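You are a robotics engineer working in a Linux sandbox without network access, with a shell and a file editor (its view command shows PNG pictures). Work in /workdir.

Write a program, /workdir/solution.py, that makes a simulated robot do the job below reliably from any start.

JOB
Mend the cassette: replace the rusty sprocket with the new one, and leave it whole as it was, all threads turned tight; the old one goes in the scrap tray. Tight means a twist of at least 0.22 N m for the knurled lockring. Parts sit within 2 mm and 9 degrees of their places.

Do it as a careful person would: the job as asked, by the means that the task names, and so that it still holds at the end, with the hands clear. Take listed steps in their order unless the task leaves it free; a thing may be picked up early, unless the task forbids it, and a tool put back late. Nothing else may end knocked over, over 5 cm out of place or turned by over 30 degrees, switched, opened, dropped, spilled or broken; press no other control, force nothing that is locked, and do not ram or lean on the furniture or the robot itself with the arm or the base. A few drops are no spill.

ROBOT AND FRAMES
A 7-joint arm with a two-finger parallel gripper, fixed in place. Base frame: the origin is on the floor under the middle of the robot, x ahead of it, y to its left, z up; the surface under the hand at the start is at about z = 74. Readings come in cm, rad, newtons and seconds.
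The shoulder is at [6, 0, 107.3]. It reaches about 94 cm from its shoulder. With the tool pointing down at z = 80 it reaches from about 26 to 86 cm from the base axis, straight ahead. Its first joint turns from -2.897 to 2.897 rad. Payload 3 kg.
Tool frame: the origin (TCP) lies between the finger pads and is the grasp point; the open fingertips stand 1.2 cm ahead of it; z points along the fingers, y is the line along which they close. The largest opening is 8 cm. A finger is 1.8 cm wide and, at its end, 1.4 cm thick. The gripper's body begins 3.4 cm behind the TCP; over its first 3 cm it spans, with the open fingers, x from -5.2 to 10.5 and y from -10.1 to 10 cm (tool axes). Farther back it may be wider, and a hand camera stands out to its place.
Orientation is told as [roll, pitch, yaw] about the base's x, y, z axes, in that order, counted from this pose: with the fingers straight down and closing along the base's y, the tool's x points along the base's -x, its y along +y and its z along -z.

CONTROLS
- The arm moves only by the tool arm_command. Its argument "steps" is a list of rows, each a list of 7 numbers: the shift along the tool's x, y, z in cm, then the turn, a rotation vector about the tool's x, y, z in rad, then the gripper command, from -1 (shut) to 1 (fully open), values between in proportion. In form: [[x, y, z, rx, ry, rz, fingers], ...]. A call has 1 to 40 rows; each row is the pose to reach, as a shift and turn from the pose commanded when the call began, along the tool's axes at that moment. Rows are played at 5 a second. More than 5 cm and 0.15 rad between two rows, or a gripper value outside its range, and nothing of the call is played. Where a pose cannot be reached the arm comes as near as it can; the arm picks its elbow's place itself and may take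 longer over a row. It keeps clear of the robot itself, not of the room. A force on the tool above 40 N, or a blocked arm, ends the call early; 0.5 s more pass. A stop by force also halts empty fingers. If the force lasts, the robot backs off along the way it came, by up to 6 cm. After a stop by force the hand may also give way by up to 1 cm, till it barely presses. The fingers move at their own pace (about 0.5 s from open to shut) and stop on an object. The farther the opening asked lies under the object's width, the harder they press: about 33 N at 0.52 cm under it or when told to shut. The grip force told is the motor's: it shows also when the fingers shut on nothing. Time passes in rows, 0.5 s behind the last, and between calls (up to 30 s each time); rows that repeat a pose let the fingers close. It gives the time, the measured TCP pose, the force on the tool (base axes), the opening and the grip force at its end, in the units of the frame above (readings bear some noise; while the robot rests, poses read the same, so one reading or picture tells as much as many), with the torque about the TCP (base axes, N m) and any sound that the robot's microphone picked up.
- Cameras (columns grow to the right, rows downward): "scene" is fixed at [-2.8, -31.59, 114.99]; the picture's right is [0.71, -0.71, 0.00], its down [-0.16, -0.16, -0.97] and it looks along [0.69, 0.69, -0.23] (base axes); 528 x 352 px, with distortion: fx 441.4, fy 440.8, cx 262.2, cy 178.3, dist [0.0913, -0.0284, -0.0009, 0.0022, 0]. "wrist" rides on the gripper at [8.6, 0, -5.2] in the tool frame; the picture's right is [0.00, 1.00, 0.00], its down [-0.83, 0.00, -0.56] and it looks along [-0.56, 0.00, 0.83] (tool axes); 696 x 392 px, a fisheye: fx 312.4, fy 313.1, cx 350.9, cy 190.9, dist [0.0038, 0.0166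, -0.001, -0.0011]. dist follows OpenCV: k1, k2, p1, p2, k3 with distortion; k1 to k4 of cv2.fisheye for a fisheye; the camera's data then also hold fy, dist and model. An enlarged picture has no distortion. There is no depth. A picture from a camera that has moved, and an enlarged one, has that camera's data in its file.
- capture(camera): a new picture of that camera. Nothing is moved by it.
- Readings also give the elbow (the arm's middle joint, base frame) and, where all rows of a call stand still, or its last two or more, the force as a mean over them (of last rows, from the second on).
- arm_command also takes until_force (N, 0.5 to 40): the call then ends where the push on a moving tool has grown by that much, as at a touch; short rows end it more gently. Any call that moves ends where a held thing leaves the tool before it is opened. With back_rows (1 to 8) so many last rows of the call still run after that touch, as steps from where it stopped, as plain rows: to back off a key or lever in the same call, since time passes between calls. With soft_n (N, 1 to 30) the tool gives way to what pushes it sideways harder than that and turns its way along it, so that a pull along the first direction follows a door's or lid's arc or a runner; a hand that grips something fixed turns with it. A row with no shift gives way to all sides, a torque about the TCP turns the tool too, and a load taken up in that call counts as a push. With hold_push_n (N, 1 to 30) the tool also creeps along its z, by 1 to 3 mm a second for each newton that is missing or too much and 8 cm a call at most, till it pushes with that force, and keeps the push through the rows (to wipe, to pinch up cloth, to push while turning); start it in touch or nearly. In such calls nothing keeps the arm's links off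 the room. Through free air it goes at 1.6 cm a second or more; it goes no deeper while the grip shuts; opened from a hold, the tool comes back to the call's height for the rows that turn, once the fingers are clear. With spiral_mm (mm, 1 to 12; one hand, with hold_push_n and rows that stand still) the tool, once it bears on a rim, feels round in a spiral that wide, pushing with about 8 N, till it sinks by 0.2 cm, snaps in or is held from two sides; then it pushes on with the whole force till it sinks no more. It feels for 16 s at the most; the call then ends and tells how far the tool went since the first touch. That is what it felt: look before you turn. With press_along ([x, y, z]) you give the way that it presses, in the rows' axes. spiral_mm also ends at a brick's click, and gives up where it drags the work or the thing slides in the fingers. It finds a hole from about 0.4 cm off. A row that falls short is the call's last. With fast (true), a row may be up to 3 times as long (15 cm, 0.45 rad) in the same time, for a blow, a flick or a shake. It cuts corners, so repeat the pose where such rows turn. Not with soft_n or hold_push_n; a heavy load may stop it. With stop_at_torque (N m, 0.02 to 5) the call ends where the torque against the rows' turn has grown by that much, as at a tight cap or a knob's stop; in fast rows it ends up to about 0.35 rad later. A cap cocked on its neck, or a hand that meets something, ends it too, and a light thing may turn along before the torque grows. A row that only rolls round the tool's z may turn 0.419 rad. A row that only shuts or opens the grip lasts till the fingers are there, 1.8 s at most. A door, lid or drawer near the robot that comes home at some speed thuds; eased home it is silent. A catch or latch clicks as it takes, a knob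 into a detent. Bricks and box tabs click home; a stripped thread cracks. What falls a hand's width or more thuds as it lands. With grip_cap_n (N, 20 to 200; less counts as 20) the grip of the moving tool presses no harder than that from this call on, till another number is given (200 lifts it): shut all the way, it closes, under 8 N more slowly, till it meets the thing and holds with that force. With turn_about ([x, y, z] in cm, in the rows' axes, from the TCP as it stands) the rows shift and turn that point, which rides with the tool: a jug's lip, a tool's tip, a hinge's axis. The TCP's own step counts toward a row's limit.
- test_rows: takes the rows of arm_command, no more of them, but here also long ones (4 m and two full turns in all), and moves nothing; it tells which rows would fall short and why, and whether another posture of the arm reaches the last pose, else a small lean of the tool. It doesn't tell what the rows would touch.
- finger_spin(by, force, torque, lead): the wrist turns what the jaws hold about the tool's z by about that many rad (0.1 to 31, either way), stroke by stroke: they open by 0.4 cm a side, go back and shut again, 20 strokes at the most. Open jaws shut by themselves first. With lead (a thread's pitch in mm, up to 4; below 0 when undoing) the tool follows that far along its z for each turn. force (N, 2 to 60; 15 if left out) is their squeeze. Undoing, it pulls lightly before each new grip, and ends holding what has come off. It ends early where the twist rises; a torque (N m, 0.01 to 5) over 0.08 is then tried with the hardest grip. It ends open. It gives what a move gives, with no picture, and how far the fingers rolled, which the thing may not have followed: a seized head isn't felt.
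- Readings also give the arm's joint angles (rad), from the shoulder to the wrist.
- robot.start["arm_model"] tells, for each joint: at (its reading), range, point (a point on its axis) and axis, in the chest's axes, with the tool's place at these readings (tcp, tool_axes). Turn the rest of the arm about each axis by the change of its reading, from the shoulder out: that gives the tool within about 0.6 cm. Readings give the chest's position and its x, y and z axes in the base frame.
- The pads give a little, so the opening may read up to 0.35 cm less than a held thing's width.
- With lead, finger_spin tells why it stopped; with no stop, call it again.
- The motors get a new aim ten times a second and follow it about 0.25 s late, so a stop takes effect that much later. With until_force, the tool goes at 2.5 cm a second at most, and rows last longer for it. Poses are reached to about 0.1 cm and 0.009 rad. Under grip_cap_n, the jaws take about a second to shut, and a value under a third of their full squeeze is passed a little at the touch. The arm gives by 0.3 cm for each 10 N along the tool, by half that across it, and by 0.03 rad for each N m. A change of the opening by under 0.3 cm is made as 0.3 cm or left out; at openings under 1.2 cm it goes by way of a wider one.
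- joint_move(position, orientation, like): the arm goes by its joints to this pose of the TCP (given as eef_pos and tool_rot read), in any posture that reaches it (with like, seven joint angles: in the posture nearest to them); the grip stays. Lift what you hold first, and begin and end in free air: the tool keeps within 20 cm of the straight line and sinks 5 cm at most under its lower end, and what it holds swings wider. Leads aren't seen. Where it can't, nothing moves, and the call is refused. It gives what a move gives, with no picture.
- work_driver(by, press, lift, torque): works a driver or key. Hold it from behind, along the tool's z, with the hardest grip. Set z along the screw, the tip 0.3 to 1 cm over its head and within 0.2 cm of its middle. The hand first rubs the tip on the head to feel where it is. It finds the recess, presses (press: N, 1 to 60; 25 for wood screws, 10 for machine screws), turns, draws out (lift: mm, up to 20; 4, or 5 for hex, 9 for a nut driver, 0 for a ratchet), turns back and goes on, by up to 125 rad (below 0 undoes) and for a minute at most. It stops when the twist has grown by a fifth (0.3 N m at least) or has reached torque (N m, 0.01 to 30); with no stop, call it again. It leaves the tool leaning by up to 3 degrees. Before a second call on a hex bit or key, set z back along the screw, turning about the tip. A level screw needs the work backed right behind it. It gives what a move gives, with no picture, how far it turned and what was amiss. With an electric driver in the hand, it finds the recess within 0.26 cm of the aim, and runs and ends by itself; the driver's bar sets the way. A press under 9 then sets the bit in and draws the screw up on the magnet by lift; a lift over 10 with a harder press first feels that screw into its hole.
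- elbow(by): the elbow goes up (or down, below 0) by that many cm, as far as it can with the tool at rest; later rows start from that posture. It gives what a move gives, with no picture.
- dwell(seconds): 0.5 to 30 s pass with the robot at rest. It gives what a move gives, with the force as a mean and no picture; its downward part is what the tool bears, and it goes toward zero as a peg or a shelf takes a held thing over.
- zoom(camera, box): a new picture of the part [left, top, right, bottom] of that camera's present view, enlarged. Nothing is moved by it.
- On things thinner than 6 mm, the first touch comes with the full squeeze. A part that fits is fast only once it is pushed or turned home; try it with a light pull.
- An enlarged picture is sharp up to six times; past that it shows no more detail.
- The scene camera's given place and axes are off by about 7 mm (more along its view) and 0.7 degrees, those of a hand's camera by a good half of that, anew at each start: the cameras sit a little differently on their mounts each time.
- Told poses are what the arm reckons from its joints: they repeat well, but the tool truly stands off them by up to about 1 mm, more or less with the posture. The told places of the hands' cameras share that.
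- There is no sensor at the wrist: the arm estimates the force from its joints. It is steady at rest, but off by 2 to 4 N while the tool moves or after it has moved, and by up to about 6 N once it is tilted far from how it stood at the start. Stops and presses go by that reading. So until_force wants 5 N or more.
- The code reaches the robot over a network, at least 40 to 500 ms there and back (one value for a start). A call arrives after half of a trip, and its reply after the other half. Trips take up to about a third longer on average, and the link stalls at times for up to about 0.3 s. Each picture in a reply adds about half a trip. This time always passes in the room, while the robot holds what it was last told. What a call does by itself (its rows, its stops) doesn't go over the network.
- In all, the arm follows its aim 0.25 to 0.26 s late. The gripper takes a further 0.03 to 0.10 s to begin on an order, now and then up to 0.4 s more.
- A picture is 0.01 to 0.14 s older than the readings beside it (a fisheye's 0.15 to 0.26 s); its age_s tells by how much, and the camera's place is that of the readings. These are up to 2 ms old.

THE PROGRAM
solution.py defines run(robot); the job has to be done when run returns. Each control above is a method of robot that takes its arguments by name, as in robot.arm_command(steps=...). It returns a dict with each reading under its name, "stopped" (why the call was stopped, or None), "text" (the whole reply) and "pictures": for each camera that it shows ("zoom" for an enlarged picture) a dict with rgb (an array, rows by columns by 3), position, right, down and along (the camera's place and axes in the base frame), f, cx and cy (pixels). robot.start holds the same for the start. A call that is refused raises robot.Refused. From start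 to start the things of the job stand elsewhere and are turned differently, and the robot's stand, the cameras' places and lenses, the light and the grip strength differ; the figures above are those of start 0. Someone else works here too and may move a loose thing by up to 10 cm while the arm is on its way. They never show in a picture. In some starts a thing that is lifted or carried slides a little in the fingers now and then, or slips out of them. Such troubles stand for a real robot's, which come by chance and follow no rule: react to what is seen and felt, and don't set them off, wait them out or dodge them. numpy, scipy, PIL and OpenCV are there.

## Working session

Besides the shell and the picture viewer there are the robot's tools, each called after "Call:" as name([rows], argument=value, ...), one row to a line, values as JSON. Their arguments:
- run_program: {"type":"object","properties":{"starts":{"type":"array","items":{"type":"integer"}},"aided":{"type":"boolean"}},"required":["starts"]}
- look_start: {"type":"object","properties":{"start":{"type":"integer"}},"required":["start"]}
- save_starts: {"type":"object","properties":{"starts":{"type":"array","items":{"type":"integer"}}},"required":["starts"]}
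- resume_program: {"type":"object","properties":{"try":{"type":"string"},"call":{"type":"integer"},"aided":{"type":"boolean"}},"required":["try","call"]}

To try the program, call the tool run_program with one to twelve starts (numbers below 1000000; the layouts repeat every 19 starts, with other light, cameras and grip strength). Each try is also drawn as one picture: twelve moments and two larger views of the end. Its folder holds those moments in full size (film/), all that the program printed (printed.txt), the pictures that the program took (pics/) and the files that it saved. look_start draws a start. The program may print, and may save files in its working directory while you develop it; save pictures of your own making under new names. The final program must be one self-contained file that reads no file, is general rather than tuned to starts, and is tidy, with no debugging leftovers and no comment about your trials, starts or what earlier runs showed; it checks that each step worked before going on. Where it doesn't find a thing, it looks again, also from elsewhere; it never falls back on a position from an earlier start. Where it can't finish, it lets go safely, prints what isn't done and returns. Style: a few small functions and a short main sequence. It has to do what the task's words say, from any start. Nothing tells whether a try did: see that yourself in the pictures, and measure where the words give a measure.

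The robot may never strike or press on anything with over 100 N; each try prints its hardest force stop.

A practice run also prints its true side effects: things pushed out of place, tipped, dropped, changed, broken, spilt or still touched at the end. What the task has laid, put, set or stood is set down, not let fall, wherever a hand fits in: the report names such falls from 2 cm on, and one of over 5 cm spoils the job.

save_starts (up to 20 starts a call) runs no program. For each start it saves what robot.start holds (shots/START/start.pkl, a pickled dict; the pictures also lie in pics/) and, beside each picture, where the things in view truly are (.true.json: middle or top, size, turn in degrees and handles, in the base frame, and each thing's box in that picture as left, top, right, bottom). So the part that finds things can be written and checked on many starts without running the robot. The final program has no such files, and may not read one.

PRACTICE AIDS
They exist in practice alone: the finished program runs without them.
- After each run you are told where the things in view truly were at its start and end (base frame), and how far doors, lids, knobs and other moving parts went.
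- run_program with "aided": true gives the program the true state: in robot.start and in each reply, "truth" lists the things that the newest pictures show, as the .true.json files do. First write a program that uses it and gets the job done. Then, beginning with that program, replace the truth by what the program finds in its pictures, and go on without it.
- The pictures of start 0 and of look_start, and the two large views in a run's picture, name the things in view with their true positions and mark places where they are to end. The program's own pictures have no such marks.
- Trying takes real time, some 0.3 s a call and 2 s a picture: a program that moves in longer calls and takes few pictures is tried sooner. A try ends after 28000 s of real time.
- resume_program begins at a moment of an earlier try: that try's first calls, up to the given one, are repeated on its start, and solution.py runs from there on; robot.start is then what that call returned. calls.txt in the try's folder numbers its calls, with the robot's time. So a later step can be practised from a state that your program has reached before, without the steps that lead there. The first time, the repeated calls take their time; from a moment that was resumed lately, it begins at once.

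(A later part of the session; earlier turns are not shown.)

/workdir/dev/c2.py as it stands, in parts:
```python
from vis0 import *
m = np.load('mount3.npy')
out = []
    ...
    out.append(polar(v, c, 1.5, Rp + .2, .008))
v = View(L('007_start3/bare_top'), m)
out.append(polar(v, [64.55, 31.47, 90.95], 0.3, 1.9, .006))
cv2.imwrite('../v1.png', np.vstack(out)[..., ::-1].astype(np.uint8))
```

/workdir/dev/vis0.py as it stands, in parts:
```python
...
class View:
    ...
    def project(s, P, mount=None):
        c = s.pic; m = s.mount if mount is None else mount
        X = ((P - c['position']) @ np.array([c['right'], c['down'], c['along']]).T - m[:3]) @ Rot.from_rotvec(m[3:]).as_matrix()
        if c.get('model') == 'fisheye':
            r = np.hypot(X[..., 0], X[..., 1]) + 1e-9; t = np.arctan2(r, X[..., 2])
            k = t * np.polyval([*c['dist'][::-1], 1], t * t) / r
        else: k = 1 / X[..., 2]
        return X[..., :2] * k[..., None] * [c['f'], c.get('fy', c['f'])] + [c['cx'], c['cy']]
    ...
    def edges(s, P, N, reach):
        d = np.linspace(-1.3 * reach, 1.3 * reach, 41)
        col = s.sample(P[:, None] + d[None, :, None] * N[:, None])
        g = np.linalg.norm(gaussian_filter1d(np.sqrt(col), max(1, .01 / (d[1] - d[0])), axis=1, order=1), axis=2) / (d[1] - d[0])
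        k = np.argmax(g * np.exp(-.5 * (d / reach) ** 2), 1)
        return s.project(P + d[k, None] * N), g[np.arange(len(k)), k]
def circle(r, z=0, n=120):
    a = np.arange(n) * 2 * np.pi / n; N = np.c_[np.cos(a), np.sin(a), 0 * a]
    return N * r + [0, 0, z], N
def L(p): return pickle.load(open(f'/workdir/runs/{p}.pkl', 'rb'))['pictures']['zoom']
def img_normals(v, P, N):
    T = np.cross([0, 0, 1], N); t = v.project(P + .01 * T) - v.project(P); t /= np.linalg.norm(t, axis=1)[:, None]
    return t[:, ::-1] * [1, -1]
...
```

View /workdir/v1.png

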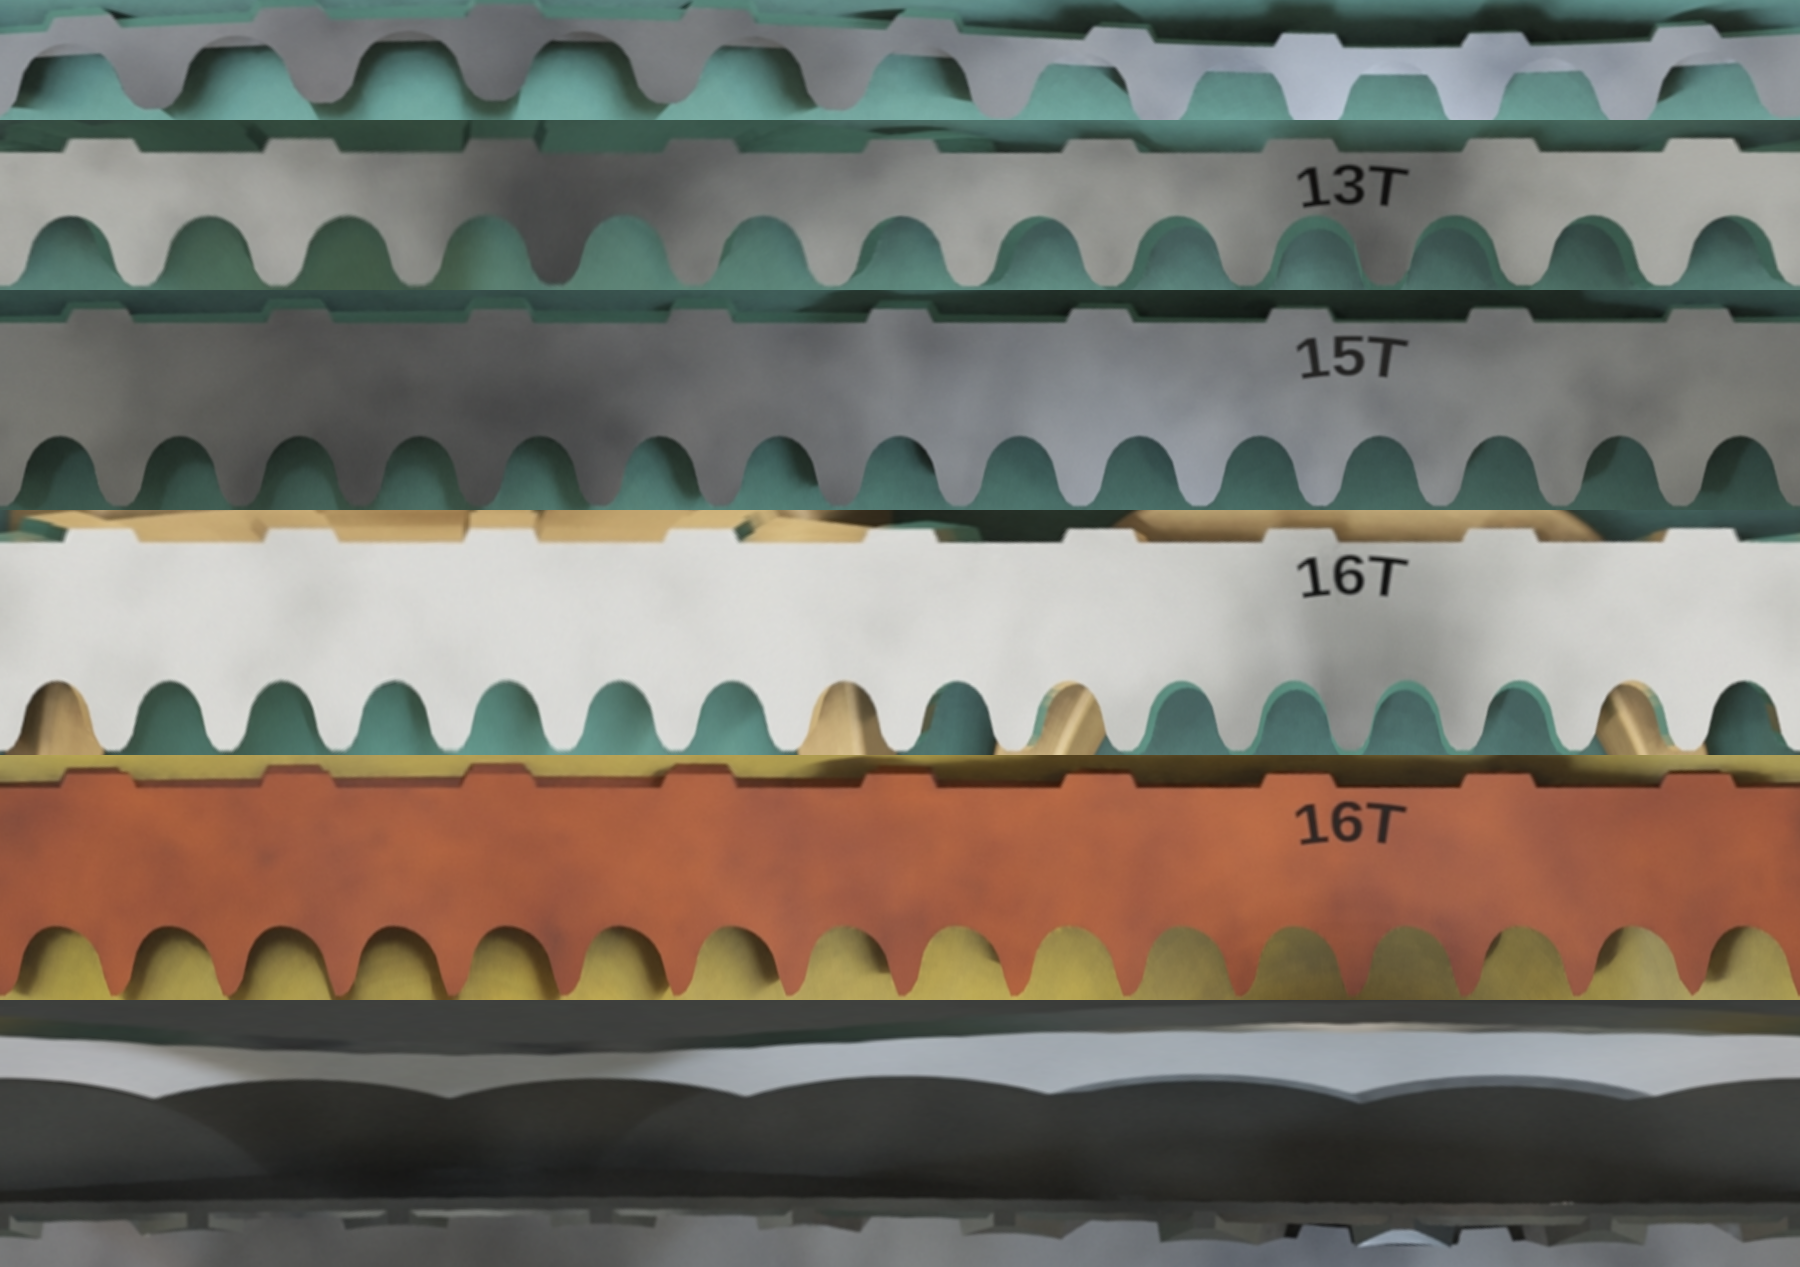

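```bash
cd /workdir/dev && cat > c3.py <<'EOF'
from vis0 import *
m = np.load('mount3.npy')
def hexa(r, z):
    P, N = [], []
    for k in range(6):
        n = np.array([np.cos(k*np.pi/3+np.pi/2), np.sin(k*np.pi/3+np.pi/2), 0]); t = np.cross([0,0,1], n)
        for s in np.linspace(-.35, .35, 10): P.append(n*r + s*t + [0,0,z]); N.append(n)
    return np.array(P), np.array(N)
def model(q):
    parts = [circle(q[2], q[3]), hexa(q[4], q[5]), circle(q[6], q[7], 30), circle(q[8], q[3])]
    return np.vstack([p for p, n in parts]) + [q[0], q[1], 91.67], np.vstack([n for p, n in parts])
V = [View(L(n), m) for n in ['007_start3/bare_side', '007_start3/bare_top', '004_start3/w4']]
q = np.array([64.55, 31.47, 1.5, -.75, .75, -.55, .45, .15, 1.58])
for reach in (.08, .05, .04, .03):
    P, N = model(q); obs = [(v.edges(P, N, reach)[0], img_normals(v, P, N)) for v in V]
    f = least_squares(lambda q: np.concatenate([((v.project(model(q)[0]) - uv) * n).sum(1) for v, (uv, n) in zip(V[:2], obs)]), q, loss='cauchy', f_scale=1.5); q = f.x
    print(q.round(3), np.median(abs(f.fun)))
out = []
for v in V:
    im = cv2.resize(v.pic['rgb'][..., ::-1], None, fx=1.6, fy=1.6); uv = (v.project(model(q)[0]) + .5) * 1.6 - .5
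    for p in uv[::2]: cv2.circle(im, tuple(p.round().astype(int)), 1, (0, 0, 255), -1)
    c = uv.mean(0); out.append(cv2.getRectSubPix(im, (620, 620), tuple(map(float, c.round()))))
cv2.imwrite('../v1.png', np.hstack(out))
EOF
python3 c3.py
```

```text
[64.533 31.459  1.498 -0.72   0.746 -0.504  0.491  0.095  1.571] 0.5800143376947384
[ 6.4531e+01  3.1458e+01  1.4950e+00 -7.0700e-01  7.4700e-01 -4.9800e-01
  4.9800e-01  5.1000e-02  1.5740e+00] 0.34024570287641664
[ 6.4532e+01  3.1458e+01  1.4950e+00 -7.0600e-01  7.4700e-01 -4.9700e-01
  5.0200e-01  3.3000e-02  1.5740e+00] 0.2957731187370545
[ 6.4532e+01  3.1458e+01  1.4950e+00 -7.0600e-01  7.4700e-01 -4.9800e-01
  5.0200e-01  2.6000e-02  1.5730e+00] 0.22400552595681555
```

View /workdir/v1.png

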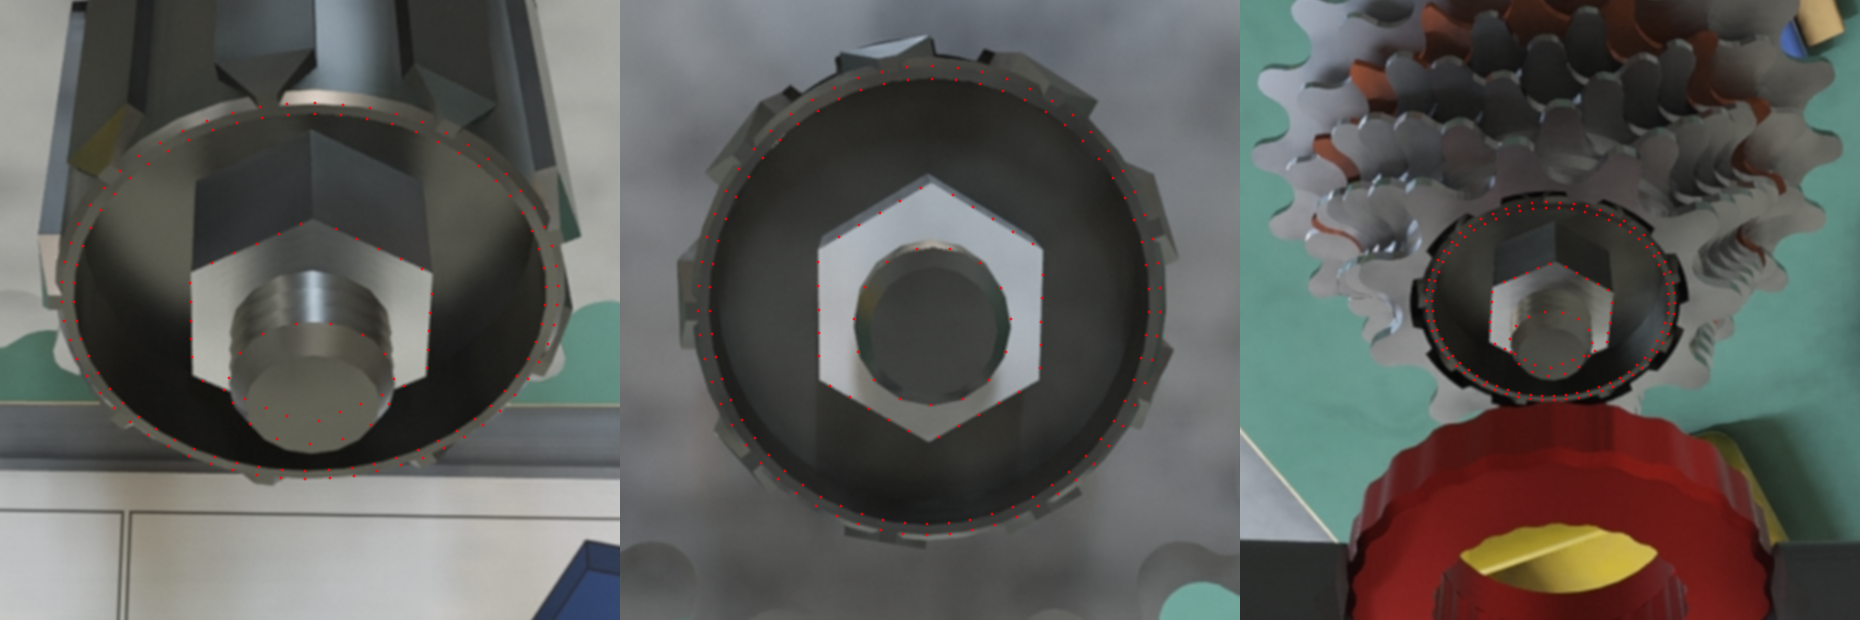

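```bash
cd /workdir/dev && cat > p1_vision.py <<'EOF'
"""Replace the rusty sprocket of a cassette. Lengths are in cm, angles in rad."""
from dataclasses import dataclass

import cv2
import numpy as np
from scipy.ndimage import gaussian_filter1d
from scipy.optimize import least_squares
from scipy.spatial.transform import Rotation as Rot

UP = np.array([0.0, 0.0, 1.0])
FLAT = np.array([1.0, 1.0, 0.0])
TURN = 2 * np.pi

# The robot
FINGERS_DOWN = Rot.from_rotvec([0, np.pi, 0])
FINGERTIP = 1.2
SHOULDER = np.array([6.0, 0.0, 107.3])
REACH = 77.5
TABLE_Z = 74.0

# The work; heights count from the top of the tight lockring
RIM, NUT, RAILS, MAT, TABLE = -0.7, -0.5, -15.55, -16.35, -17.75
SPACING = 0.475
THREAD_PITCH_MM = 1.1
TRAY_FLOOR, TRAY_HEIGHT = 0.4, 2.8
HALF_SPLINE = TURN / 18


class Retry(Exception):
    """A step went wrong in a way that another attempt may mend."""


class GiveUp(Exception):
    """The job cannot be finished."""


def wrap(angle, period=TURN):
    return (angle + period / 2) % period - period / 2


def about_z(angle):
    return Rot.from_rotvec(UP * angle)


def span(vector):
    return np.linalg.norm(np.asarray(vector)[..., :2], axis=-1)


@dataclass
class Pose:
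    at: np.ndarray
    rot: Rot
    score: float = 0.0

    @property
    def yaw(self):
        return self.rot.as_euler("xyz")[2]

    @property
    def tilt(self):
        return np.arccos(np.clip(self.rot.apply(UP)[2], -1, 1))


# ---------------------------------------------------------------- outlines

@dataclass
class Outline:
    """Edge points and their normals, in the axes of a part's top face."""
    points: np.ndarray
    normals: np.ndarray

    def __add__(self, other):
        return Outline(np.vstack([self.points, other.points]), np.vstack([self.normals, other.normals]))


def polar_outline(repeats, phases, radii, z=0.0, step=0.07):
    """A closed curve of mirrored lobes, given by its radii over half a lobe (phases 0 to 0.5)."""
    a = np.linspace(0, TURN, 4000)
    curve = np.interp(abs(wrap(a * repeats / TURN, 1)), phases, radii) * np.exp(1j * a)
    length = np.r_[0, np.cumsum(abs(np.diff(curve)))]
    s = np.arange(step / 2, length[-1] - 0.02, step)
    p = np.interp(s, length, curve)
    n = -1j * (np.interp(s + 0.02, length, curve) - np.interp(s - 0.02, length, curve))
    return Outline(np.c_[p.real, p.imag, 0 * s + z], np.c_[n.real, n.imag, 0 * s] / abs(n)[:, None])


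def circle(radius, z=0.0):
    return polar_outline(1, [0, 0.5], [radius, radius], z)


HALF_LOBE = np.linspace(0, 0.5, 11)
TOOTH = np.array([.17, .17, .14, .07, -.075, -.222, -.293, -.338, -.367, -.385, -.39])
WORN_TOOTH = np.array([.165, .15, .06, -.08, -.215, -.28, -.328, -.355, -.375, -.385, -.39])
BORE = polar_outline(9, [0, 0.31, 0.335, 0.5], [1.755, 1.755, 1.645, 1.645], step=0.04)
FREEHUB = circle(1.495, RIM) + polar_outline(6, HALF_LOBE, 0.747 / np.cos((0.5 - HALF_LOBE) * TURN / 6), NUT)


@dataclass
class Part:
    name: str
    teeth: int
    outline: Outline
    width: float
    height: float
    seat: float                # height of its top face when it is in place
    bite: float                # how far the fingertips reach below its top face
    pose: Pose = None          # where it was last seen or left
    home_yaw: float = None     # how it is turned when it is in place


def sprocket(teeth, name=None, tooth=TOOTH):
    pitch_radius = 0.635 / np.sin(np.pi / teeth)
    return Part(name or f"{teeth}-tooth sprocket", teeth, polar_outline(teeth, HALF_LOBE, pitch_radius + tooth),
                2 * pitch_radius + 0.18, SPACING, RIM - SPACING * (teeth - 11), 0.37)


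def lockring():
    return Part("lockring", 0, circle(1.17) + circle(1.9), 4.0, 1.15, 0.0, 0.55)


# ---------------------------------------------------------------- seeing

class View:
    """A picture, with a correction (shift and turn) of its camera's told place."""

    def __init__(self, picture, mount=np.zeros(6)):
        self.cam, self.mount = picture, mount
        self.axes = np.array([picture["right"], picture["down"], picture["along"]])

    def project(self, points):
        cam = self.cam
        p = ((points - cam["position"]) @ self.axes.T - self.mount[:3]) @ Rot.from_rotvec(self.mount[3:]).as_matrix()
        r = span(p) + 1e-9
        if cam.get("model") == "fisheye":
            t = np.arctan2(r, p[..., 2])
            t = t * np.polyval([*cam["dist"][::-1], 1], np.minimum(t * t, 2))
        else:
            t = r / np.maximum(p[..., 2], 1e-3)
        return p[..., :2] * (t / r)[..., None] * [cam["f"], cam.get("fy", cam["f"])] + [cam["cx"], cam["cy"]]

    def colours(self, points, border=cv2.BORDER_REPLICATE):
        uv = self.project(points).astype(np.float32)
        return cv2.remap(self.cam["rgb"].astype(np.float32), uv, None, cv2.INTER_LINEAR, borderMode=border)

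    def edges(self, outline, pose, reach):
        """The sharpest edge within reach of each outline point: pixels, cm per pixel across it, strength."""
        points, normals = pose.at + pose.rot.apply(outline.points), pose.rot.apply(outline.normals)
        offsets, step = np.linspace(-1.4 * reach, 1.4 * reach, 41, retstep=True)
        shades = np.sqrt(self.colours(points[:, None] + offsets[:, None] * normals[:, None]))
        slope = np.linalg.norm(gaussian_filter1d(shades, max(1, 0.01 / step), axis=1, order=1), axis=2) / step
        best = np.argmax(slope * np.exp(-0.5 * (offsets / reach) ** 2), axis=1)
        uv = self.project(points)
        across = (self.project(points + 0.01 * np.cross(pose.rot.apply(UP), normals)) - uv)[:, ::-1] * [1, -1]
        across *= 0.01 / np.sum(across * (self.project(points + 0.01 * normals) - uv), axis=1, keepdims=True)
        strength = slope[np.arange(len(best)), best]
        return self.project(points + offsets[best, None] * normals), across, strength / np.hypot(strength, 10)

    def misfit(self, outline, pose, edges):
        return np.sum((self.project(pose.at + pose.rot.apply(outline.points)) - edges[0]) * edges[1], axis=1)


def grid(centre, half, step):
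    ticks = np.arange(-round(half / step), round(half / step) + 1) * step
    x, y = np.meshgrid(ticks, ticks)
    return centre + np.dstack([x, y, 0 * x])


def coloured(view, points, hue, spread, saturation):
    hsv = cv2.cvtColor(cv2.blur(view.colours(points, cv2.BORDER_CONSTANT), (2, 2)) / 255, cv2.COLOR_RGB2HSV)
    return (abs(wrap(hsv[..., 0] - hue, 360)) < spread) & (hsv[..., 1] > saturation) & (hsv[..., 2] > 0.1)


def match(view, outline, repeats, around, radius, step=0.05):
    """Slide and turn the outline in the plane of the pose `around` to where edges agree with it best."""
    size = span(outline.points).max()
    depth = UP * outline.points[0, 2]
    plane = around.at + grid(depth, radius + size, step) @ around.rot.as_matrix().T
    shades = cv2.GaussianBlur(np.sqrt(view.colours(plane)), (0, 0), 0.8)
    slope = cv2.Sobel(shades, -1, 1, 0, scale=1 / 8) + 1j * cv2.Sobel(shades, -1, 0, 1, scale=1 / 8)
    field = (slope ** 2).sum(2) / ((abs(slope) ** 2).sum(2) + 0.05)
    field = np.dstack([field.real, field.imag]).astype(np.float32)
    k, best = int(np.ceil(size / step)), Pose(around.at, around.rot, -1)
    for yaw in np.arange(-5, 5) * TURN / repeats / 10 if repeats else [0]:
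        cells = np.rint(about_z(yaw).apply(outline.points) / step).astype(int) + k
        twice = 2 * (np.arctan2(outline.normals[:, 1], outline.normals[:, 0]) + yaw)
        stamp = np.zeros((2 * k + 1, 2 * k + 1, 2), np.float32)
        np.add.at(stamp, (cells[:, 1], cells[:, 0]), np.c_[np.cos(twice), np.sin(twice)] / len(twice))
        _, score, _, (col, row) = cv2.minMaxLoc(cv2.matchTemplate(field, stamp, cv2.TM_CCORR))
        if score > best.score:
            best = Pose(plane[row + k, col + k] - depth, around.rot * about_z(yaw), score)
    return best


def refine(view, outline, pose, reaches=(0.15, 0.1, 0.06, 0.04), free=(1, 1, 1, 1, 1, 1)):
    """Fit the pose (x, y, z and turns about them, as far as free) to the picture's edges."""
    def moved(q):
        return Pose(pose.at + (q * free)[:3], Rot.from_rotvec((q * free)[3:]) * pose.rot)

    for reach in reaches:
        edges = view.edges(outline, pose, reach)
        fit = least_squares(lambda q: np.r_[view.misfit(outline, moved(q), edges) * edges[2], 0.05 * q],
                            np.zeros(6), loss="cauchy", f_scale=reach / 4, max_nfev=12)
        pose = moved(fit.x)
    pose.score = agreement(view, outline, pose)
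    return pose


def agreement(view, outline, pose):
    """The share of the outline that lies on a sharp edge."""
    edges = view.edges(outline, pose, 0.08)
    return np.mean(edges[2] * np.exp(-(view.misfit(outline, pose, edges) / 0.035) ** 4))


def locate(view, part, guesses, radius):
    """The part's pose near one of the guesses; the splines tell which tooth is which."""
    pose = max((match(view, part.outline, part.teeth, g, radius) for g in guesses), key=lambda p: p.score)
    pose = refine(view, part.outline, pose)
    if not part.teeth:
        return pose
    turned = [Pose(pose.at, pose.rot * about_z(k * TURN / part.teeth)) for k in range(part.teeth)]
    pose = max(turned, key=lambda p: agreement(view, BORE, p) + 0.01 * np.cos(p.yaw - guesses[0].yaw))
    return refine(view, part.outline + BORE, pose, reaches=(0.04, 0.03))


EOF
cat > t1.py <<'EOF'
from p1_vision import *
import pickle,time
m = np.load('mount3.npy')
def L(p): return pickle.load(open(f'/workdir/runs/{p}.pkl', 'rb'))
def sh(p): return f'{p.at.round(3)} yaw {np.degrees(p.yaw):.1f} tilt {np.degrees(p.tilt):.1f} sc {p.score:.2f}'
for i,name in enumerate(['lockring','eleven','twelve','thirteen','fourteen','fifteen','rusty']):
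    part = lockring() if i==0 else sprocket(10+i, tooth=WORN_TOOTH if i==6 else TOOTH)
    for k in ['park','hand','up','grip','top']:
        if i==0 and k in('up','grip','top'): continue
        z=L(f'007_start3/{name}_{k}'); v=View(z['pictures']['zoom'],m)
        t=[t for t in z['truth'] if name in t['name']][0]; c=np.array(t['centre'])+UP*(part.height/2-.06)
        t0=time.time(); p=locate(v,part,[Pose(c+[.4,-.3,.15],about_z(-1.4))],1.5); dt=time.time()-t0
        other=sprocket(12 if i<2 else 9+i); q=locate(v,other,[Pose(c,about_z(0))],1.5)
        print(name,k,c.round(2),sh(p),f'wrong {q.score:.2f}', f'ring {locate(v,lockring(),[Pose(c,about_z(0))],1.5).score:.2f} {dt:.2f}s')
for n in ['007_start3/'+k for k in ['bare_side','bare_top','eleven_top','twelve_top','fourteen_top','rusty_top']]+['004_start3/w4']:
    v=View(L(n)['pictures']['zoom'],m)
    p=max((refine(v,FREEHUB,Pose(np.array([64.6,31.4,91.67]),about_z(y)),free=(1,1,0,0,0,1)) for y in (0,.35,.7)),key=lambda p:p.score); print(n,sh(p))
EOF
python3 t1.py
```

```text
lockring park [53.2  53.4  76.52] [53.06  53.43  76.885] yaw -79.0 tilt 7.0 sc 0.69 wrong 0.35 ring 0.68 0.06s
lockring hand [53.2  53.3  79.11] [52.866 53.351 79.278] yaw -83.6 tilt 2.2 sc 0.65 wrong 0.32 ring 0.87 0.04s
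eleven park [53.1  46.   75.78] [53.054 45.983 75.839] yaw -89.4 tilt 0.3 sc 0.87 wrong 0.34 ring 0.37 0.10s
eleven hand [53.1  45.9  79.08] [53.024 45.968 79.065] yaw -89.4 tilt 0.3 sc 0.95 wrong 0.40 ring 0.42 0.11s
eleven up [64.6  31.3  93.08] [64.584 31.386 93.054] yaw -89.2 tilt 0.1 sc 0.85 wrong 0.42 ring 0.47 0.11s
eleven grip [64.6  31.4  90.98] [64.544 31.471 90.984] yaw -89.8 tilt 0.1 sc 0.85 wrong 0.39 ring 0.43 0.11s
eleven top [64.6  31.4  90.98] [64.545 31.472 90.962] yaw -89.5 tilt 0.1 sc 0.87 wrong 0.43 ring 0.40 0.10s
twelve park [53.1  38.   75.78] [53.056 37.963 75.823] yaw -89.5 tilt 0.1 sc 0.95 wrong 0.37 ring 0.40 0.11s
twelve hand [53.2  37.8  79.18] [53.172 37.817 79.154] yaw -89.6 tilt 0.2 sc 0.92 wrong 0.42 ring 0.36 0.10s
twelve up [64.6  31.4  93.08] [64.602 31.446 93.119] yaw -89.5 tilt 0.5 sc 0.86 wrong 0.37 ring 0.38 0.10s
twelve grip [64.6  31.4  90.48] [64.513 31.427 90.515] yaw -89.6 tilt 0.2 sc 0.69 wrong 0.39 ring 0.41 0.10s
twelve top [64.6  31.4  90.48] [64.529 31.472 90.504] yaw -89.8 tilt 0.5 sc 0.78 wrong 0.40 ring 0.44 0.12s
thirteen park [53.1  29.4  75.78] [53.027 29.427 75.829] yaw -89.9 tilt 0.2 sc 0.98 wrong 0.43 ring 0.38 0.11s
thirteen hand [53.1  29.4  79.18] [53.009 29.447 79.217] yaw -90.4 tilt 0.2 sc 0.94 wrong 0.42 ring 0.39 0.11s
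thirteen up [64.5  31.3  93.18] [64.368 31.354 93.162] yaw -90.5 tilt 1.9 sc 0.55 wrong 0.37 ring 0.34 0.13s
thirteen grip [64.6  31.5  90.08] [64.431 31.459 90.022] yaw 20.4 tilt 2.5 sc 0.44 wrong 0.39 ring 0.52 0.13s
thirteen top [64.6  31.4  90.08] [64.517 31.475 90.028] yaw -89.9 tilt 0.1 sc 0.73 wrong 0.46 ring 0.38 0.11s
fourteen park [53.   20.4  75.78] [52.891 20.454 75.852] yaw -89.2 tilt 0.1 sc 0.99 wrong 0.39 ring 0.34 0.10s
fourteen hand [53.2  20.5  79.08] [53.113 20.481 79.149] yaw -89.2 tilt 0.8 sc 0.96 wrong 0.41 ring 0.33 0.10s
fourteen up [64.5  31.3  93.18] [64.439 31.368 93.224] yaw -89.2 tilt 0.7 sc 0.84 wrong 0.38 ring 0.39 0.10s
fourteen grip [64.6  31.4  89.58] [64.241 31.461 89.738] yaw -62.4 tilt 0.6 sc 0.42 wrong 0.39 ring 0.39 0.14s
fourteen top [64.6  31.5  89.58] [64.519 31.525 89.556] yaw -89.8 tilt 0.2 sc 0.65 wrong 0.39 ring 0.49 0.13s
fifteen park [62.6  -4.6  75.78] [62.595 -4.557 75.831] yaw -90.1 tilt 0.3 sc 0.97 wrong 0.40 ring 0.34 0.11s
fifteen hand [62.5  -4.6  79.08] [62.479 -4.531 79.064] yaw -90.2 tilt 0.4 sc 0.94 wrong 0.42 ring 0.28 0.11s
fifteen up [64.5  31.4  93.08] [64.369 31.494 93.083] yaw -90.0 tilt 1.2 sc 0.53 wrong 0.36 ring 0.37 0.14s
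fifteen grip [64.6  31.4  89.08] [64.518 31.464 89.076] yaw -90.0 tilt 0.1 sc 0.64 wrong 0.41 ring 0.41 0.12s
fifteen top [64.6  31.4  89.08] [64.509 31.489 89.05 ] yaw -113.9 tilt 0.3 sc 0.71 wrong 0.53 ring 0.47 0.11s
rusty park [57.6   7.4  76.18] [57.561  7.432 76.233] yaw -89.3 tilt 0.1 sc 0.85 wrong 0.41 ring 0.33 0.11s
rusty hand [57.7   7.4  79.48] [57.522  7.408 79.52 ] yaw -133.9 tilt 1.2 sc 0.59 wrong 0.35 ring 0.42 0.15s
rusty up [64.6  31.4  93.08] [64.395 31.452 93.159] yaw -134.0 tilt 1.4 sc 0.55 wrong 0.35 ring 0.38 0.14s
rusty grip [64.6  31.4  88.58] [64.404 31.464 88.635] yaw -66.4 tilt 1.3 sc 0.48 wrong 0.35 ring 0.40 0.15s
rusty top [64.6  31.4  88.58] [64.537 31.424 88.572] yaw -88.8 tilt 0.1 sc 0.76 wrong 0.37 ring 0.48 0.13s
007_start3/bare_side [64.526 31.459 91.67 ] yaw 0.2 tilt 0.0 sc 0.82
007_start3/bare_top [64.532 31.457 91.67 ] yaw 0.2 tilt 0.0 sc 0.96
007_start3/eleven_top [64.557 31.47  91.67 ] yaw 0.2 tilt 0.0 sc 0.83
007_start3/twelve_top [64.543 31.467 91.67 ] yaw 0.2 tilt 0.0 sc 0.96
007_start3/fourteen_top [64.532 31.485 91.67 ] yaw 0.2 tilt 0.0 sc 0.97
007_start3/rusty_top [64.544 31.462 91.67 ] yaw 0.1 tilt 0.0 sc 0.97
004_start3/w4 [64.535 31.455 91.67 ] yaw 0.2 tilt 0.0 sc 0.67
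```

```bash
cd /workdir/dev && python3 - <<'EOF'
s=open('p1_vision.py').read()
a=s.index('def locate(')
s=s[:a]+'''def locate(view, part, guess, radius, heights=(0, -0.2, 0.2, -0.45, 0.45)):
    """The part's pose near the guess; the splines tell which tooth is which."""
    best = Pose(guess.at, guess.rot)
    for height in heights:
        pose = match(view, part.outline, part.teeth, Pose(guess.at + UP * height, guess.rot), radius)
        pose = refine(view, part.outline, pose)
        best = max(best, pose, key=lambda p: p.score)
        if best.score > 0.9:
            break
    if not part.teeth:
        return best
    turned = [Pose(best.at, best.rot * about_z(k * TURN / part.teeth)) for k in range(part.teeth)]
    pose = max(turned, key=lambda p: agreement(view, BORE, p) + 0.01 * np.cos(p.yaw - guess.yaw))
    return refine(view, part.outline + BORE, pose, reaches=(0.04, 0.03))


def mount_from(views, poses, top):
    """The hand camera's correction, and the lockring's middle, from several views of its bore."""
    bore = circle(1.17)
    edges = [view.edges(bore, pose, 0.05) for view, pose in zip(views, poses)]

    def misfits(q):
        centre = np.r_[q[6:], top]
        return np.concatenate([View(v.cam, q[:6]).misfit(bore, Pose(centre, about_z(p.yaw)), e) * e[2]
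                               for v, p, e in zip(views, poses, edges)] + [0.1 * q[:3], 8 * q[3:6]])

    fit = least_squares(misfits, np.r_[np.zeros(6), poses[0].at[:2]])
    fit = least_squares(misfits, fit.x, loss="cauchy", f_scale=0.03)
    return fit.x[:6], np.r_[fit.x[6:], top], np.median(abs(fit.fun))


def blobs(mask, points, least_area, step):
    """The mask's patches, largest first, as (middle, (long side, short side), direction of the long side)."""
    found = []
    for contour in cv2.findContours(mask.astype(np.uint8), cv2.RETR_EXTERNAL, cv2.CHAIN_APPROX_NONE)[0]:
        (col, row), sides, degrees = cv2.minAreaRect(contour)
        if cv2.contourArea(contour) * step ** 2 >= least_area:
            direction = np.radians(degrees + 90 * (sides[1] > sides[0]))
            found.append((points[0, 0] + [col * step, row * step, 0], np.sort(sides)[::-1] * step, direction))
    return sorted(found, key=lambda blob: -blob[1].prod())


def spot_lockring(view):
    """A red patch at the lockring's height that stands over the blue vice, or None."""
    points = grid(np.array([50, 0, TABLE_Z - TABLE]), 80, 0.2)
    blue = points[coloured(view, points + UP * (MAT + 1), 222, 25, 0.35)]
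    for middle, sides, _ in blobs(coloured(view, points, 0, 14, 0.5), points, 5, 0.2):
        if sides[0] < 10 and np.sum(span(blue - middle) < 8) * 0.2 ** 2 > 20:
            return middle
    return None


def spot_tray(view, hub):
    """The middle of the yellow tray and the direction of its long side, or None."""
    points = grid(hub + UP * MAT, 50, 0.1)
    yellow = coloured(view, points, 52, 14, 0.45) & coloured(view, points + UP * TRAY_HEIGHT, 52, 14, 0.45)
    yellow = cv2.morphologyEx(yellow.astype(np.uint8), cv2.MORPH_CLOSE, np.ones((9, 9)))
    yellow = cv2.morphologyEx(yellow, cv2.MORPH_OPEN, np.ones((13, 13)))
    for middle, sides, direction in blobs(yellow, points, 40, 0.1):
        return Pose(middle, about_z(direction), float(np.allclose(sides, [12, 9], atol=1)))
    return None


def hand_clearance(points, yaw, hub):
    """The gap between the cassette and the body of a low hand at these points."""
    p = (hub - points) @ about_z(yaw).as_matrix()
    return np.hypot(p[..., 0] - np.clip(p[..., 0], -10.5, 5.2), p[..., 1] - np.clip(p[..., 1], -10.1, 10.1)) - 4.5


def spot_free_mat(view, part, yaw, hub, near):
    """The nearest place where the part and the opening fingers have bare green mat under them, or None."""
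    points, nearby = grid(hub + UP * MAT, 45, 0.2), grid(np.zeros(3), 6, 0.2) @ about_z(yaw).as_matrix()
    green = cv2.medianBlur(coloured(view, points, 155, 40, 0.15).astype(np.uint8), 3)
    fingers = (abs(nearby[..., 0]) < 1.5) & (abs(nearby[..., 1]) < part.width / 2 + 2.6)
    free = cv2.erode(green, (fingers | (span(nearby) < part.width / 2 + 0.9)).astype(np.uint8)) > 0
    places = points[free & (hand_clearance(points, yaw, hub) > 1.2) & (span(points - SHOULDER) < REACH - 0.5)]
    return places[np.argmin(span(places - near))] if len(places) else None


'''
s=s.replace("reaches=(0.15, 0.1, 0.06, 0.04)","reaches=(0.2, 0.14, 0.1, 0.06, 0.04)")
open('p1_vision.py','w').write(s)
EOF
cat > p2_arm.py <<'EOF'
# ---------------------------------------------------------------- moving

class Arm:
    """Moves the tool, fingers down, to places in the base frame, and takes the pictures."""

    def __init__(self, robot):
        self.robot, self.state = robot, robot.start
        self.jaws = 8.0
        self.mount = np.zeros(6)

    @property
    def pose(self):
        return Pose(np.array(self.state["eef_pos"]), Rot.from_euler("xyz", self.state["tool_rot"]))

    @property
    def yaw(self):
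        return wrap(self.pose.yaw - np.pi / 2) + np.pi / 2

    @property
    def yaw_range(self):
        low, high = self.robot.start["arm_model"]["range"][6]
        wrist = self.state["joint angles"][6]
        return self.yaw - (high - wrist) + 0.3, self.yaw + (wrist - low) - 0.3

    def holds(self, part):
        return self.jaws == 0 and -0.35 < self.state["opening"] - part.width < 0.1

    def play(self, shifts, turns, **options):
        """Play rows of shifts and turns given in base axes. True if a force or a twist stopped them."""
        into_tool = (self.pose.rot * FINGERS_DOWN).inv()
        rows = np.c_[into_tool.apply(shifts), into_tool.apply(turns), np.full(len(shifts), self.jaws / 4 - 1)]
        self.state = self.robot.arm_command(steps=rows.tolist(), **options)
        return self.state["stopped"] is not None

    def move(self, target, yaw=None, step=3.0, rest=0, **options):
        """Go straight to the target. True if the tool got there."""
        yaw = self.yaw if yaw is None else yaw
        shift = target - self.pose.at
        turn = (about_z(yaw) * self.pose.rot.inv()).as_rotvec()
        if abs(yaw - self.yaw) > 3:
            halfway = self.move(target - shift / 2, (yaw + self.yaw) / 2, step, **options)
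            return halfway and self.move(target, yaw, step, rest, **options)
        count = int(min(max(np.linalg.norm(shift) / step, np.linalg.norm(turn) / 0.14) + 1, 40 - rest))
        share = np.minimum(np.arange(1, count + rest + 1) / count, 1)[:, None]
        stopped = self.play(share * shift, share * turn, **options)
        return not stopped and np.linalg.norm(target - self.pose.at) < 1

    def settle(self, target, yaw, within=0.05):
        for _ in range(4):
            if abs(target - self.pose.at).max() < within:
                return
            self.move(target, yaw)

    def lower(self, target, yaw, force=6, step=0.1):
        """Go down gently. True if the tool met something on the way."""
        return not self.move(target, yaw, step, until_force=force)

    def set_jaws(self, opening):
        self.jaws = min(opening, 8.0)
        self.play(np.zeros((2, 3)), np.zeros((2, 3)))

    def look(self):
        return View(self.robot.capture(camera="wrist")["pictures"]["wrist"], self.mount)

    def look_at(self, point, half):
        """An enlarged picture of everything within `half` of the point."""
        wide = self.look()
        uv = wide.project(point + circle(half).points)
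        size = np.array(wide.cam["rgb"].shape[1::-1])
        low = np.clip(uv.min(0) - 5, 0, size - 40)
        box = [int(v) for v in (*low, *np.clip(uv.max(0) + 5, low + 40, size))]
        return View(self.robot.zoom(camera="wrist", box=box)["pictures"]["zoom"], self.mount)


EOF
cat > p3_job.py <<'EOF'
# ---------------------------------------------------------------- the job

SEEN = 0.66       # the least agreement of a part that is really there
CARRY = 4.0       # heights of the tool over the lockring's place
INSPECT = 7.0


class Job:
    def __init__(self, robot):
        self.arm = Arm(robot)
        self.hub = None

    def level(self, point, height):
        return point * FLAT + UP * (self.hub.at[2] + height)

    def go(self, target, yaw=None, **options):
        if not self.arm.move(target, yaw, **options):
            raise Retry("the hand did not get where it was sent")

    def travel(self, target, yaw):
        """Go to the target by way of a height that clears the cassette."""
        here = self.arm.pose.at
        if span(target - here) > 1.5 or abs(yaw - self.arm.yaw) > 0.25:
            clear = self.hub.at[2] + CARRY
            if here[2] < clear - 0.5:
                self.go(here * FLAT + UP * clear)
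            if target[2] < clear:
                self.go(target * FLAT + UP * clear, yaw)
        self.go(target, yaw, rest=2)

    # -- finding the hub

    def find_hub(self):
        arm = self.arm
        views = (View(picture) for picture in reversed(arm.robot.start["pictures"].values()))
        middle = next((m for m in map(spot_lockring, views) if m is not None), None)
        for bearing in (0.5, 0, -0.5, 1):
            if middle is not None:
                break
            arm.move(SHOULDER + about_z(bearing).apply([45, 0, 12]), bearing, rest=2)
            middle = spot_lockring(arm.look())
        if middle is None:
            raise Retry("the cassette is not in sight")
        self.hub = Pose(middle, about_z(0))
        self.travel(middle + [-8, 0, 16], 0)
        middle = spot_lockring(arm.look())
        if middle is None:
            raise Retry("the lockring is not in sight")
        self.hub.at = middle

    def calibrate(self, ring):
        """Look at the lockring from all round and touch it: that gives its place and the camera's."""
        views, poses = [], []
        for height, yaw in ((11, 0), (10, 1.4), (10, 2.8), (4, 2.8), (4, 1.4), (4, 0)):
            self.go(self.level(self.hub.at, height), yaw, rest=2)
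            views.append(self.arm.look_at(self.hub.at, 3.5))
            poses.append(locate(views[-1], ring, self.hub, 2.5, (0, -0.5, 0.5, -1, 1)))
            if len(poses) == 1:
                self.hub.at = self.level(poses[0].at, 0)
        middle = mount_from(views, poses, self.hub.at[2])[1]
        self.arm.set_jaws(2.0)
        top = self.touch(middle + UP * 0.8, 0, 2.0)
        self.arm.mount, self.hub.at, misfit = mount_from(views, poses, top)
        if misfit > 0.03:
            raise Retry("the views of the lockring disagree")

    def touch(self, start, yaw, depth):
        """The height at which the fingertips, going down from the start, meet something."""
        self.go(start + UP * FINGERTIP, yaw, step=1)
        if not self.arm.lower(start + UP * (FINGERTIP - depth), yaw, force=5, step=0.08):
            raise Retry("the fingertips met nothing")
        height = self.arm.pose.at[2] - FINGERTIP
        self.go(start + UP * FINGERTIP, yaw)
        return height

    def see_hub(self):
        """Measure the open hub again, since the vice has some play in its cleats."""
        view = self.arm.look_at(self.level(self.hub.at, RIM), 2.6)
        tries = [Pose(self.hub.at, self.hub.rot * about_z(turn)) for turn in np.arange(-2, 3) * 0.21]
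        pose = max((refine(view, FREEHUB, p, free=(1, 1, 0, 0, 0, 1)) for p in tries), key=lambda p: p.score)
        if pose.score > 0.55:
            self.hub = pose
        return pose

    # -- handling parts

    def see_held(self, part):
        """Measure how the part sits in the fingers now."""
        tool = self.arm.pose
        guess = Pose(tool.at - UP * (FINGERTIP - part.bite), about_z(tool.yaw + self.held_yaw))
        pose = locate(self.arm.look_at(guess.at, part.width / 2 + 0.8), part, guess, 1.2)
        if not self.arm.holds(part) or pose.score < SEEN:
            raise Retry(f"the {part.name} is not in the fingers")
        part.pose, self.held_yaw = pose, pose.yaw - tool.yaw
        return pose

    def grip(self, part, pose, yaw):
        """Take the part by its rim from above."""
        target = pose.at + UP * (FINGERTIP - part.bite)
        self.arm.jaws = min(part.width + 0.9, 8)
        self.travel(target + UP * 1.5, yaw)
        if self.arm.lower(target, yaw, force=8, step=0.3):
            raise Retry(f"the fingers met something beside the {part.name}")
        self.arm.settle(target, yaw, 0.06)
        self.arm.set_jaws(0)
        self.held_yaw = pose.yaw - yaw
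        if not self.arm.holds(part):
            raise Retry(f"the fingers missed the {part.name}")

    def release(self, part):
        self.arm.set_jaws(part.width + 0.5)
        self.go(self.arm.pose.at + UP * 4, step=1, rest=1)

    def set_down(self, part, place, yaw):
        """Lower the held part till it bears on the surface at this place, and let go."""
        self.travel(place + UP * 5.5, yaw)
        target = place + UP * part.height + self.arm.pose.at - self.see_held(part).at
        self.go(target + UP * 0.6, yaw, step=0.8)
        if not self.arm.lower(target - UP * 0.6, yaw, force=5):
            raise Retry(f"nothing bears the {part.name}")
        part.pose = Pose(place + UP * part.height, about_z(yaw + self.held_yaw))
        self.release(part)

    def park(self, part):
        yaw = self.arm.yaw if part.teeth else 0
        station = self.level(self.hub.at - [12, 0, 0], CARRY)
        self.travel(station, yaw)
        place = spot_free_mat(self.arm.look(), part, yaw, self.hub.at, station)
        if place is None:
            raise Retry("there is no free place on the mat")
        self.set_down(part, place, yaw)

    def scrap(self, part):
        self.travel(self.level(self.hub.at - [12, 0, 0], CARRY), 0)
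        for _ in range(4):
            tray = spot_tray(self.arm.look(), self.hub.at)
            yaw = wrap(tray.yaw - np.pi / 2, np.pi)
            if tray.score and span(tray.at - self.arm.pose.at) < 2:
                return self.set_down(part, tray.at + UP * TRAY_FLOOR, yaw)
            self.travel(self.level(tray.at, CARRY), yaw)
        raise Retry("the scrap tray is not in sight")

    def see_lying(self, part, guess):
        self.travel(guess.at + UP * 7, 0)
        return locate(self.arm.look_at(guess.at, part.width / 2 + 2), part, guess, 2)

    def find(self, part):
        if part.pose is None:
            self.travel(self.level(self.hub.at - [0, 15, 0], CARRY), 0)
            view = self.arm.look()
            part.pose = match(view, part.outline, part.teeth, Pose(self.level(self.arm.pose.at, RAILS + part.height), about_z(0)), 25, 0.1)
        pose = self.see_lying(part, part.pose)
        if pose.score < SEEN:
            raise Retry(f"the {part.name} is not in sight")
        part.pose = pose
        return pose

    def pick_up(self, part):
        self.arm.jaws = 8
        pose = self.find(part)
        self.grip(part, pose, self.grip_yaw(pose.yaw) if part.teeth else 0)

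    @staticmethod
    def grip_yaw(yaw, near=0.02):
        """The jaws sit flattest a quarter of a spline's pitch off a groove."""
        return near + wrap(yaw - near, HALF_SPLINE)

    # -- taking apart

    def unscrew(self, ring):
        self.grip(ring, self.hub, 0)
        for _ in range(3):
            self.arm.state = self.arm.robot.finger_spin(by=-31, force=40, lead=-THREAD_PITCH_MM)
            if self.arm.holds(ring):
                self.go(self.level(self.arm.pose.at, CARRY), step=0.5)
                return
        raise Retry("the lockring does not come off")

    def lift_off(self, part):
        self.travel(self.level(self.hub.at, INSPECT), 0)
        self.see_hub()
        yaw = self.grip_yaw(self.hub.yaw + np.pi / 2)
        self.grip(part, Pose(self.level(self.hub.at, part.seat), about_z(-np.pi / 2)), yaw)
        self.go(self.level(self.hub.at, 1.2), yaw, step=0.25, until_force=15)
        self.go(self.level(self.hub.at, INSPECT), yaw, step=1.5, rest=2)
        seen = self.see_held(part).yaw
        part.home_yaw = seen + wrap(self.hub.yaw + np.pi / 2 - seen, HALF_SPLINE)

    # -- putting together

    def line_up(self, part, gap):
        """Bring the held part over the hub's axis, its foot this far over the rim."""
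        arm = self.arm
        yaw = arm.yaw + wrap(part.home_yaw - arm.yaw - self.held_yaw) if part.teeth else arm.yaw
        self.travel(self.level(self.hub.at, INSPECT), yaw)
        self.see_hub()
        for rest in (2, 0):
            pose = self.see_held(part)
            yaw = arm.yaw + wrap(part.home_yaw - pose.yaw, 2 * HALF_SPLINE) if part.teeth else yaw
            target = arm.pose.at + self.level(self.hub.at, RIM + gap + part.height) - pose.at
            if rest:
                self.go(target, yaw, step=1, rest=rest)
        arm.settle(target, yaw, 0.035)
        return target, yaw

    def wiggle(self, radius, twist):
        t = np.linspace(0, 1, 17)[1:, None]
        swell = np.minimum(1, 4 * np.minimum(t, 1 - t))
        self.arm.play(radius * swell * np.c_[np.cos(2 * TURN * t), np.sin(2 * TURN * t), 0 * t],
                      twist * swell * np.sin(3 * TURN * t) * UP, hold_push_n=5)

    def slide_on(self, part):
        start, yaw = self.line_up(part, 0.25)
        seated = start - UP * (0.25 + RIM + part.height - part.seat)
        for radius in (0.08, 0.12, 0.16, None):
            self.arm.lower(self.arm.pose.at * FLAT + UP * (seated[2] - 0.4), yaw)
            if self.arm.pose.at[2] < seated[2] + 0.12:
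                return self.release(part)
            if radius:
                self.wiggle(radius, 0.04)
        raise Retry(f"the {part.name} does not slide on")

    def screw_on(self, ring):
        start, yaw = self.line_up(ring, 0.25)
        self.arm.lower(start - UP * 1.0, yaw)
        for _ in range(2):
            self.arm.state = self.arm.robot.finger_spin(by=31, force=40, lead=THREAD_PITCH_MM, torque=0.4)


def run(robot):
    job, ring = Job(robot), lockring()
    stack = [sprocket(teeth) for teeth in range(11, 16)]
    rusty, new = sprocket(16, "rusty sprocket", WORN_TOOTH), sprocket(16, "new sprocket")
    job.find_hub()
    job.calibrate(ring)
    job.unscrew(ring)
    job.park(ring)
    for part in stack:
        job.lift_off(part)
        job.park(part)
    job.lift_off(rusty)
    job.scrap(rusty)
    new.home_yaw = rusty.home_yaw
    for part in [new] + stack[::-1]:
        job.pick_up(part)
        job.slide_on(part)
    job.pick_up(ring)
    job.screw_on(ring)
EOF
cat > p9_log.py <<'EOF'


# ======== development logging
import time as _time
def _f(v):
    if isinstance(v, Pose): return f'<{np.round(v.at,2).tolist()} y{np.degrees(v.yaw):.1f} t{np.degrees(v.tilt):.1f} s{v.score:.2f}>'
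    if isinstance(v, Part): return v.name
    if isinstance(v, (np.ndarray, float)): return str(np.round(v, 3).tolist())
    if isinstance(v, (tuple, list)): return '(' + ', '.join(map(_f, v)) + ')'
    if isinstance(v, (str, int, bool, np.bool_)) or v is None: return str(v)
    return getattr(v, '__name__', '.')
_D = [0]; _N = [0, 0.0]
def _p(s): print(f'{_N[0]:4d} {_N[1]:6.1f} ' + ' ' * _D[0] + s)
def _trace(f, enter):
    def g(*a, **k):
        if enter: _p(f'{f.__name__} ' + ' '.join(_f(x) for x in a[1:]))
        _D[0] += 1
        try: r = f(*a, **k)
        except (Retry, GiveUp) as e:
            if not hasattr(e, 'told'): e.told = 1; _p(f'!! {type(e).__name__} in {f.__name__}: {e}')
            raise
        finally: _D[0] -= 1
        if r is not None: _p(f'{f.__name__} -> {_f(r)}')
        return r
    g.__name__ = f.__name__
    return g
for _n, _v in list(vars(Job).items()):
    if callable(_v) and not isinstance(_v, staticmethod) and _n not in ('__init__', 'level', 'go', 'travel'):
        setattr(Job, _n, _trace(_v, _n not in ('see_held', 'see_hub', 'touch')))
for _n in ('locate', 'mount_from', 'spot_lockring', 'spot_tray', 'spot_free_mat', 'spot_parts'):
    if _n in globals(): globals()[_n] = _trace(globals()[_n], False)
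class _Rob:
    def __init__(s, r): s.r = r; s.start = r.start; s.Refused = r.Refused; s.seen = {}
    def __getattr__(s, n):
        def call(**k):
            o = getattr(s.r, n)(**k); _N[0] += 1; _N[1] = o.get('time_s', _N[1])
            if 'eef_pos' in o and n not in ('capture', 'zoom'):
                extra = [l.split('; the commanded')[0] for l in o['text'].split('\n') if not l.startswith(('chest', 'elbow', 'joint', 'time', 'eef', 'tool_rot', 'wrist', 'torque', 'opening', 'gripper', 'mean'))]
                _p(f"   . {n if n != 'arm_command' else len(k['steps'])} {({a: b for a, b in k.items() if a != 'steps'}) or ''} {o['eef_pos']} {o['tool_rot']} F{o['wrist_force']} Tz{o['torque'][2]} op{o['opening']} g{o['gripper_force']} {' | '.join(extra)}")
            for t in o.get('truth', []) if n == 'capture' else []:
                key = (t.get('centre'), t.get('yaw'), t.get('tilt'))
                if 'centre' in t and s.seen.get(t['name']) != key and 'board' not in t['name']: s.seen[t['name']] = key; _p(f"   # {t['name']} {key}")
            return o
        return call
_run = run
def run(robot):
    try: _run(_Rob(robot))
    finally: print('.\n' * 1500)
EOF
cat > mk.sh <<'EOF'
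#!/bin/bash
cd /workdir/dev; cat p1_vision.py p2_arm.py p3_job.py "$@" > ../solution.py; python3 -m py_compile ../solution.py
EOF
chmod +x mk.sh; sed -i "s/print('.\\\\n' \* 1500)/print(' ' * 3000)/" p9_log.py; tail -2 p9_log.py; ./mk.sh p9_log.py
```

```text
    try: _run(_Rob(robot))
    finally: print(' ' * 3000)
```

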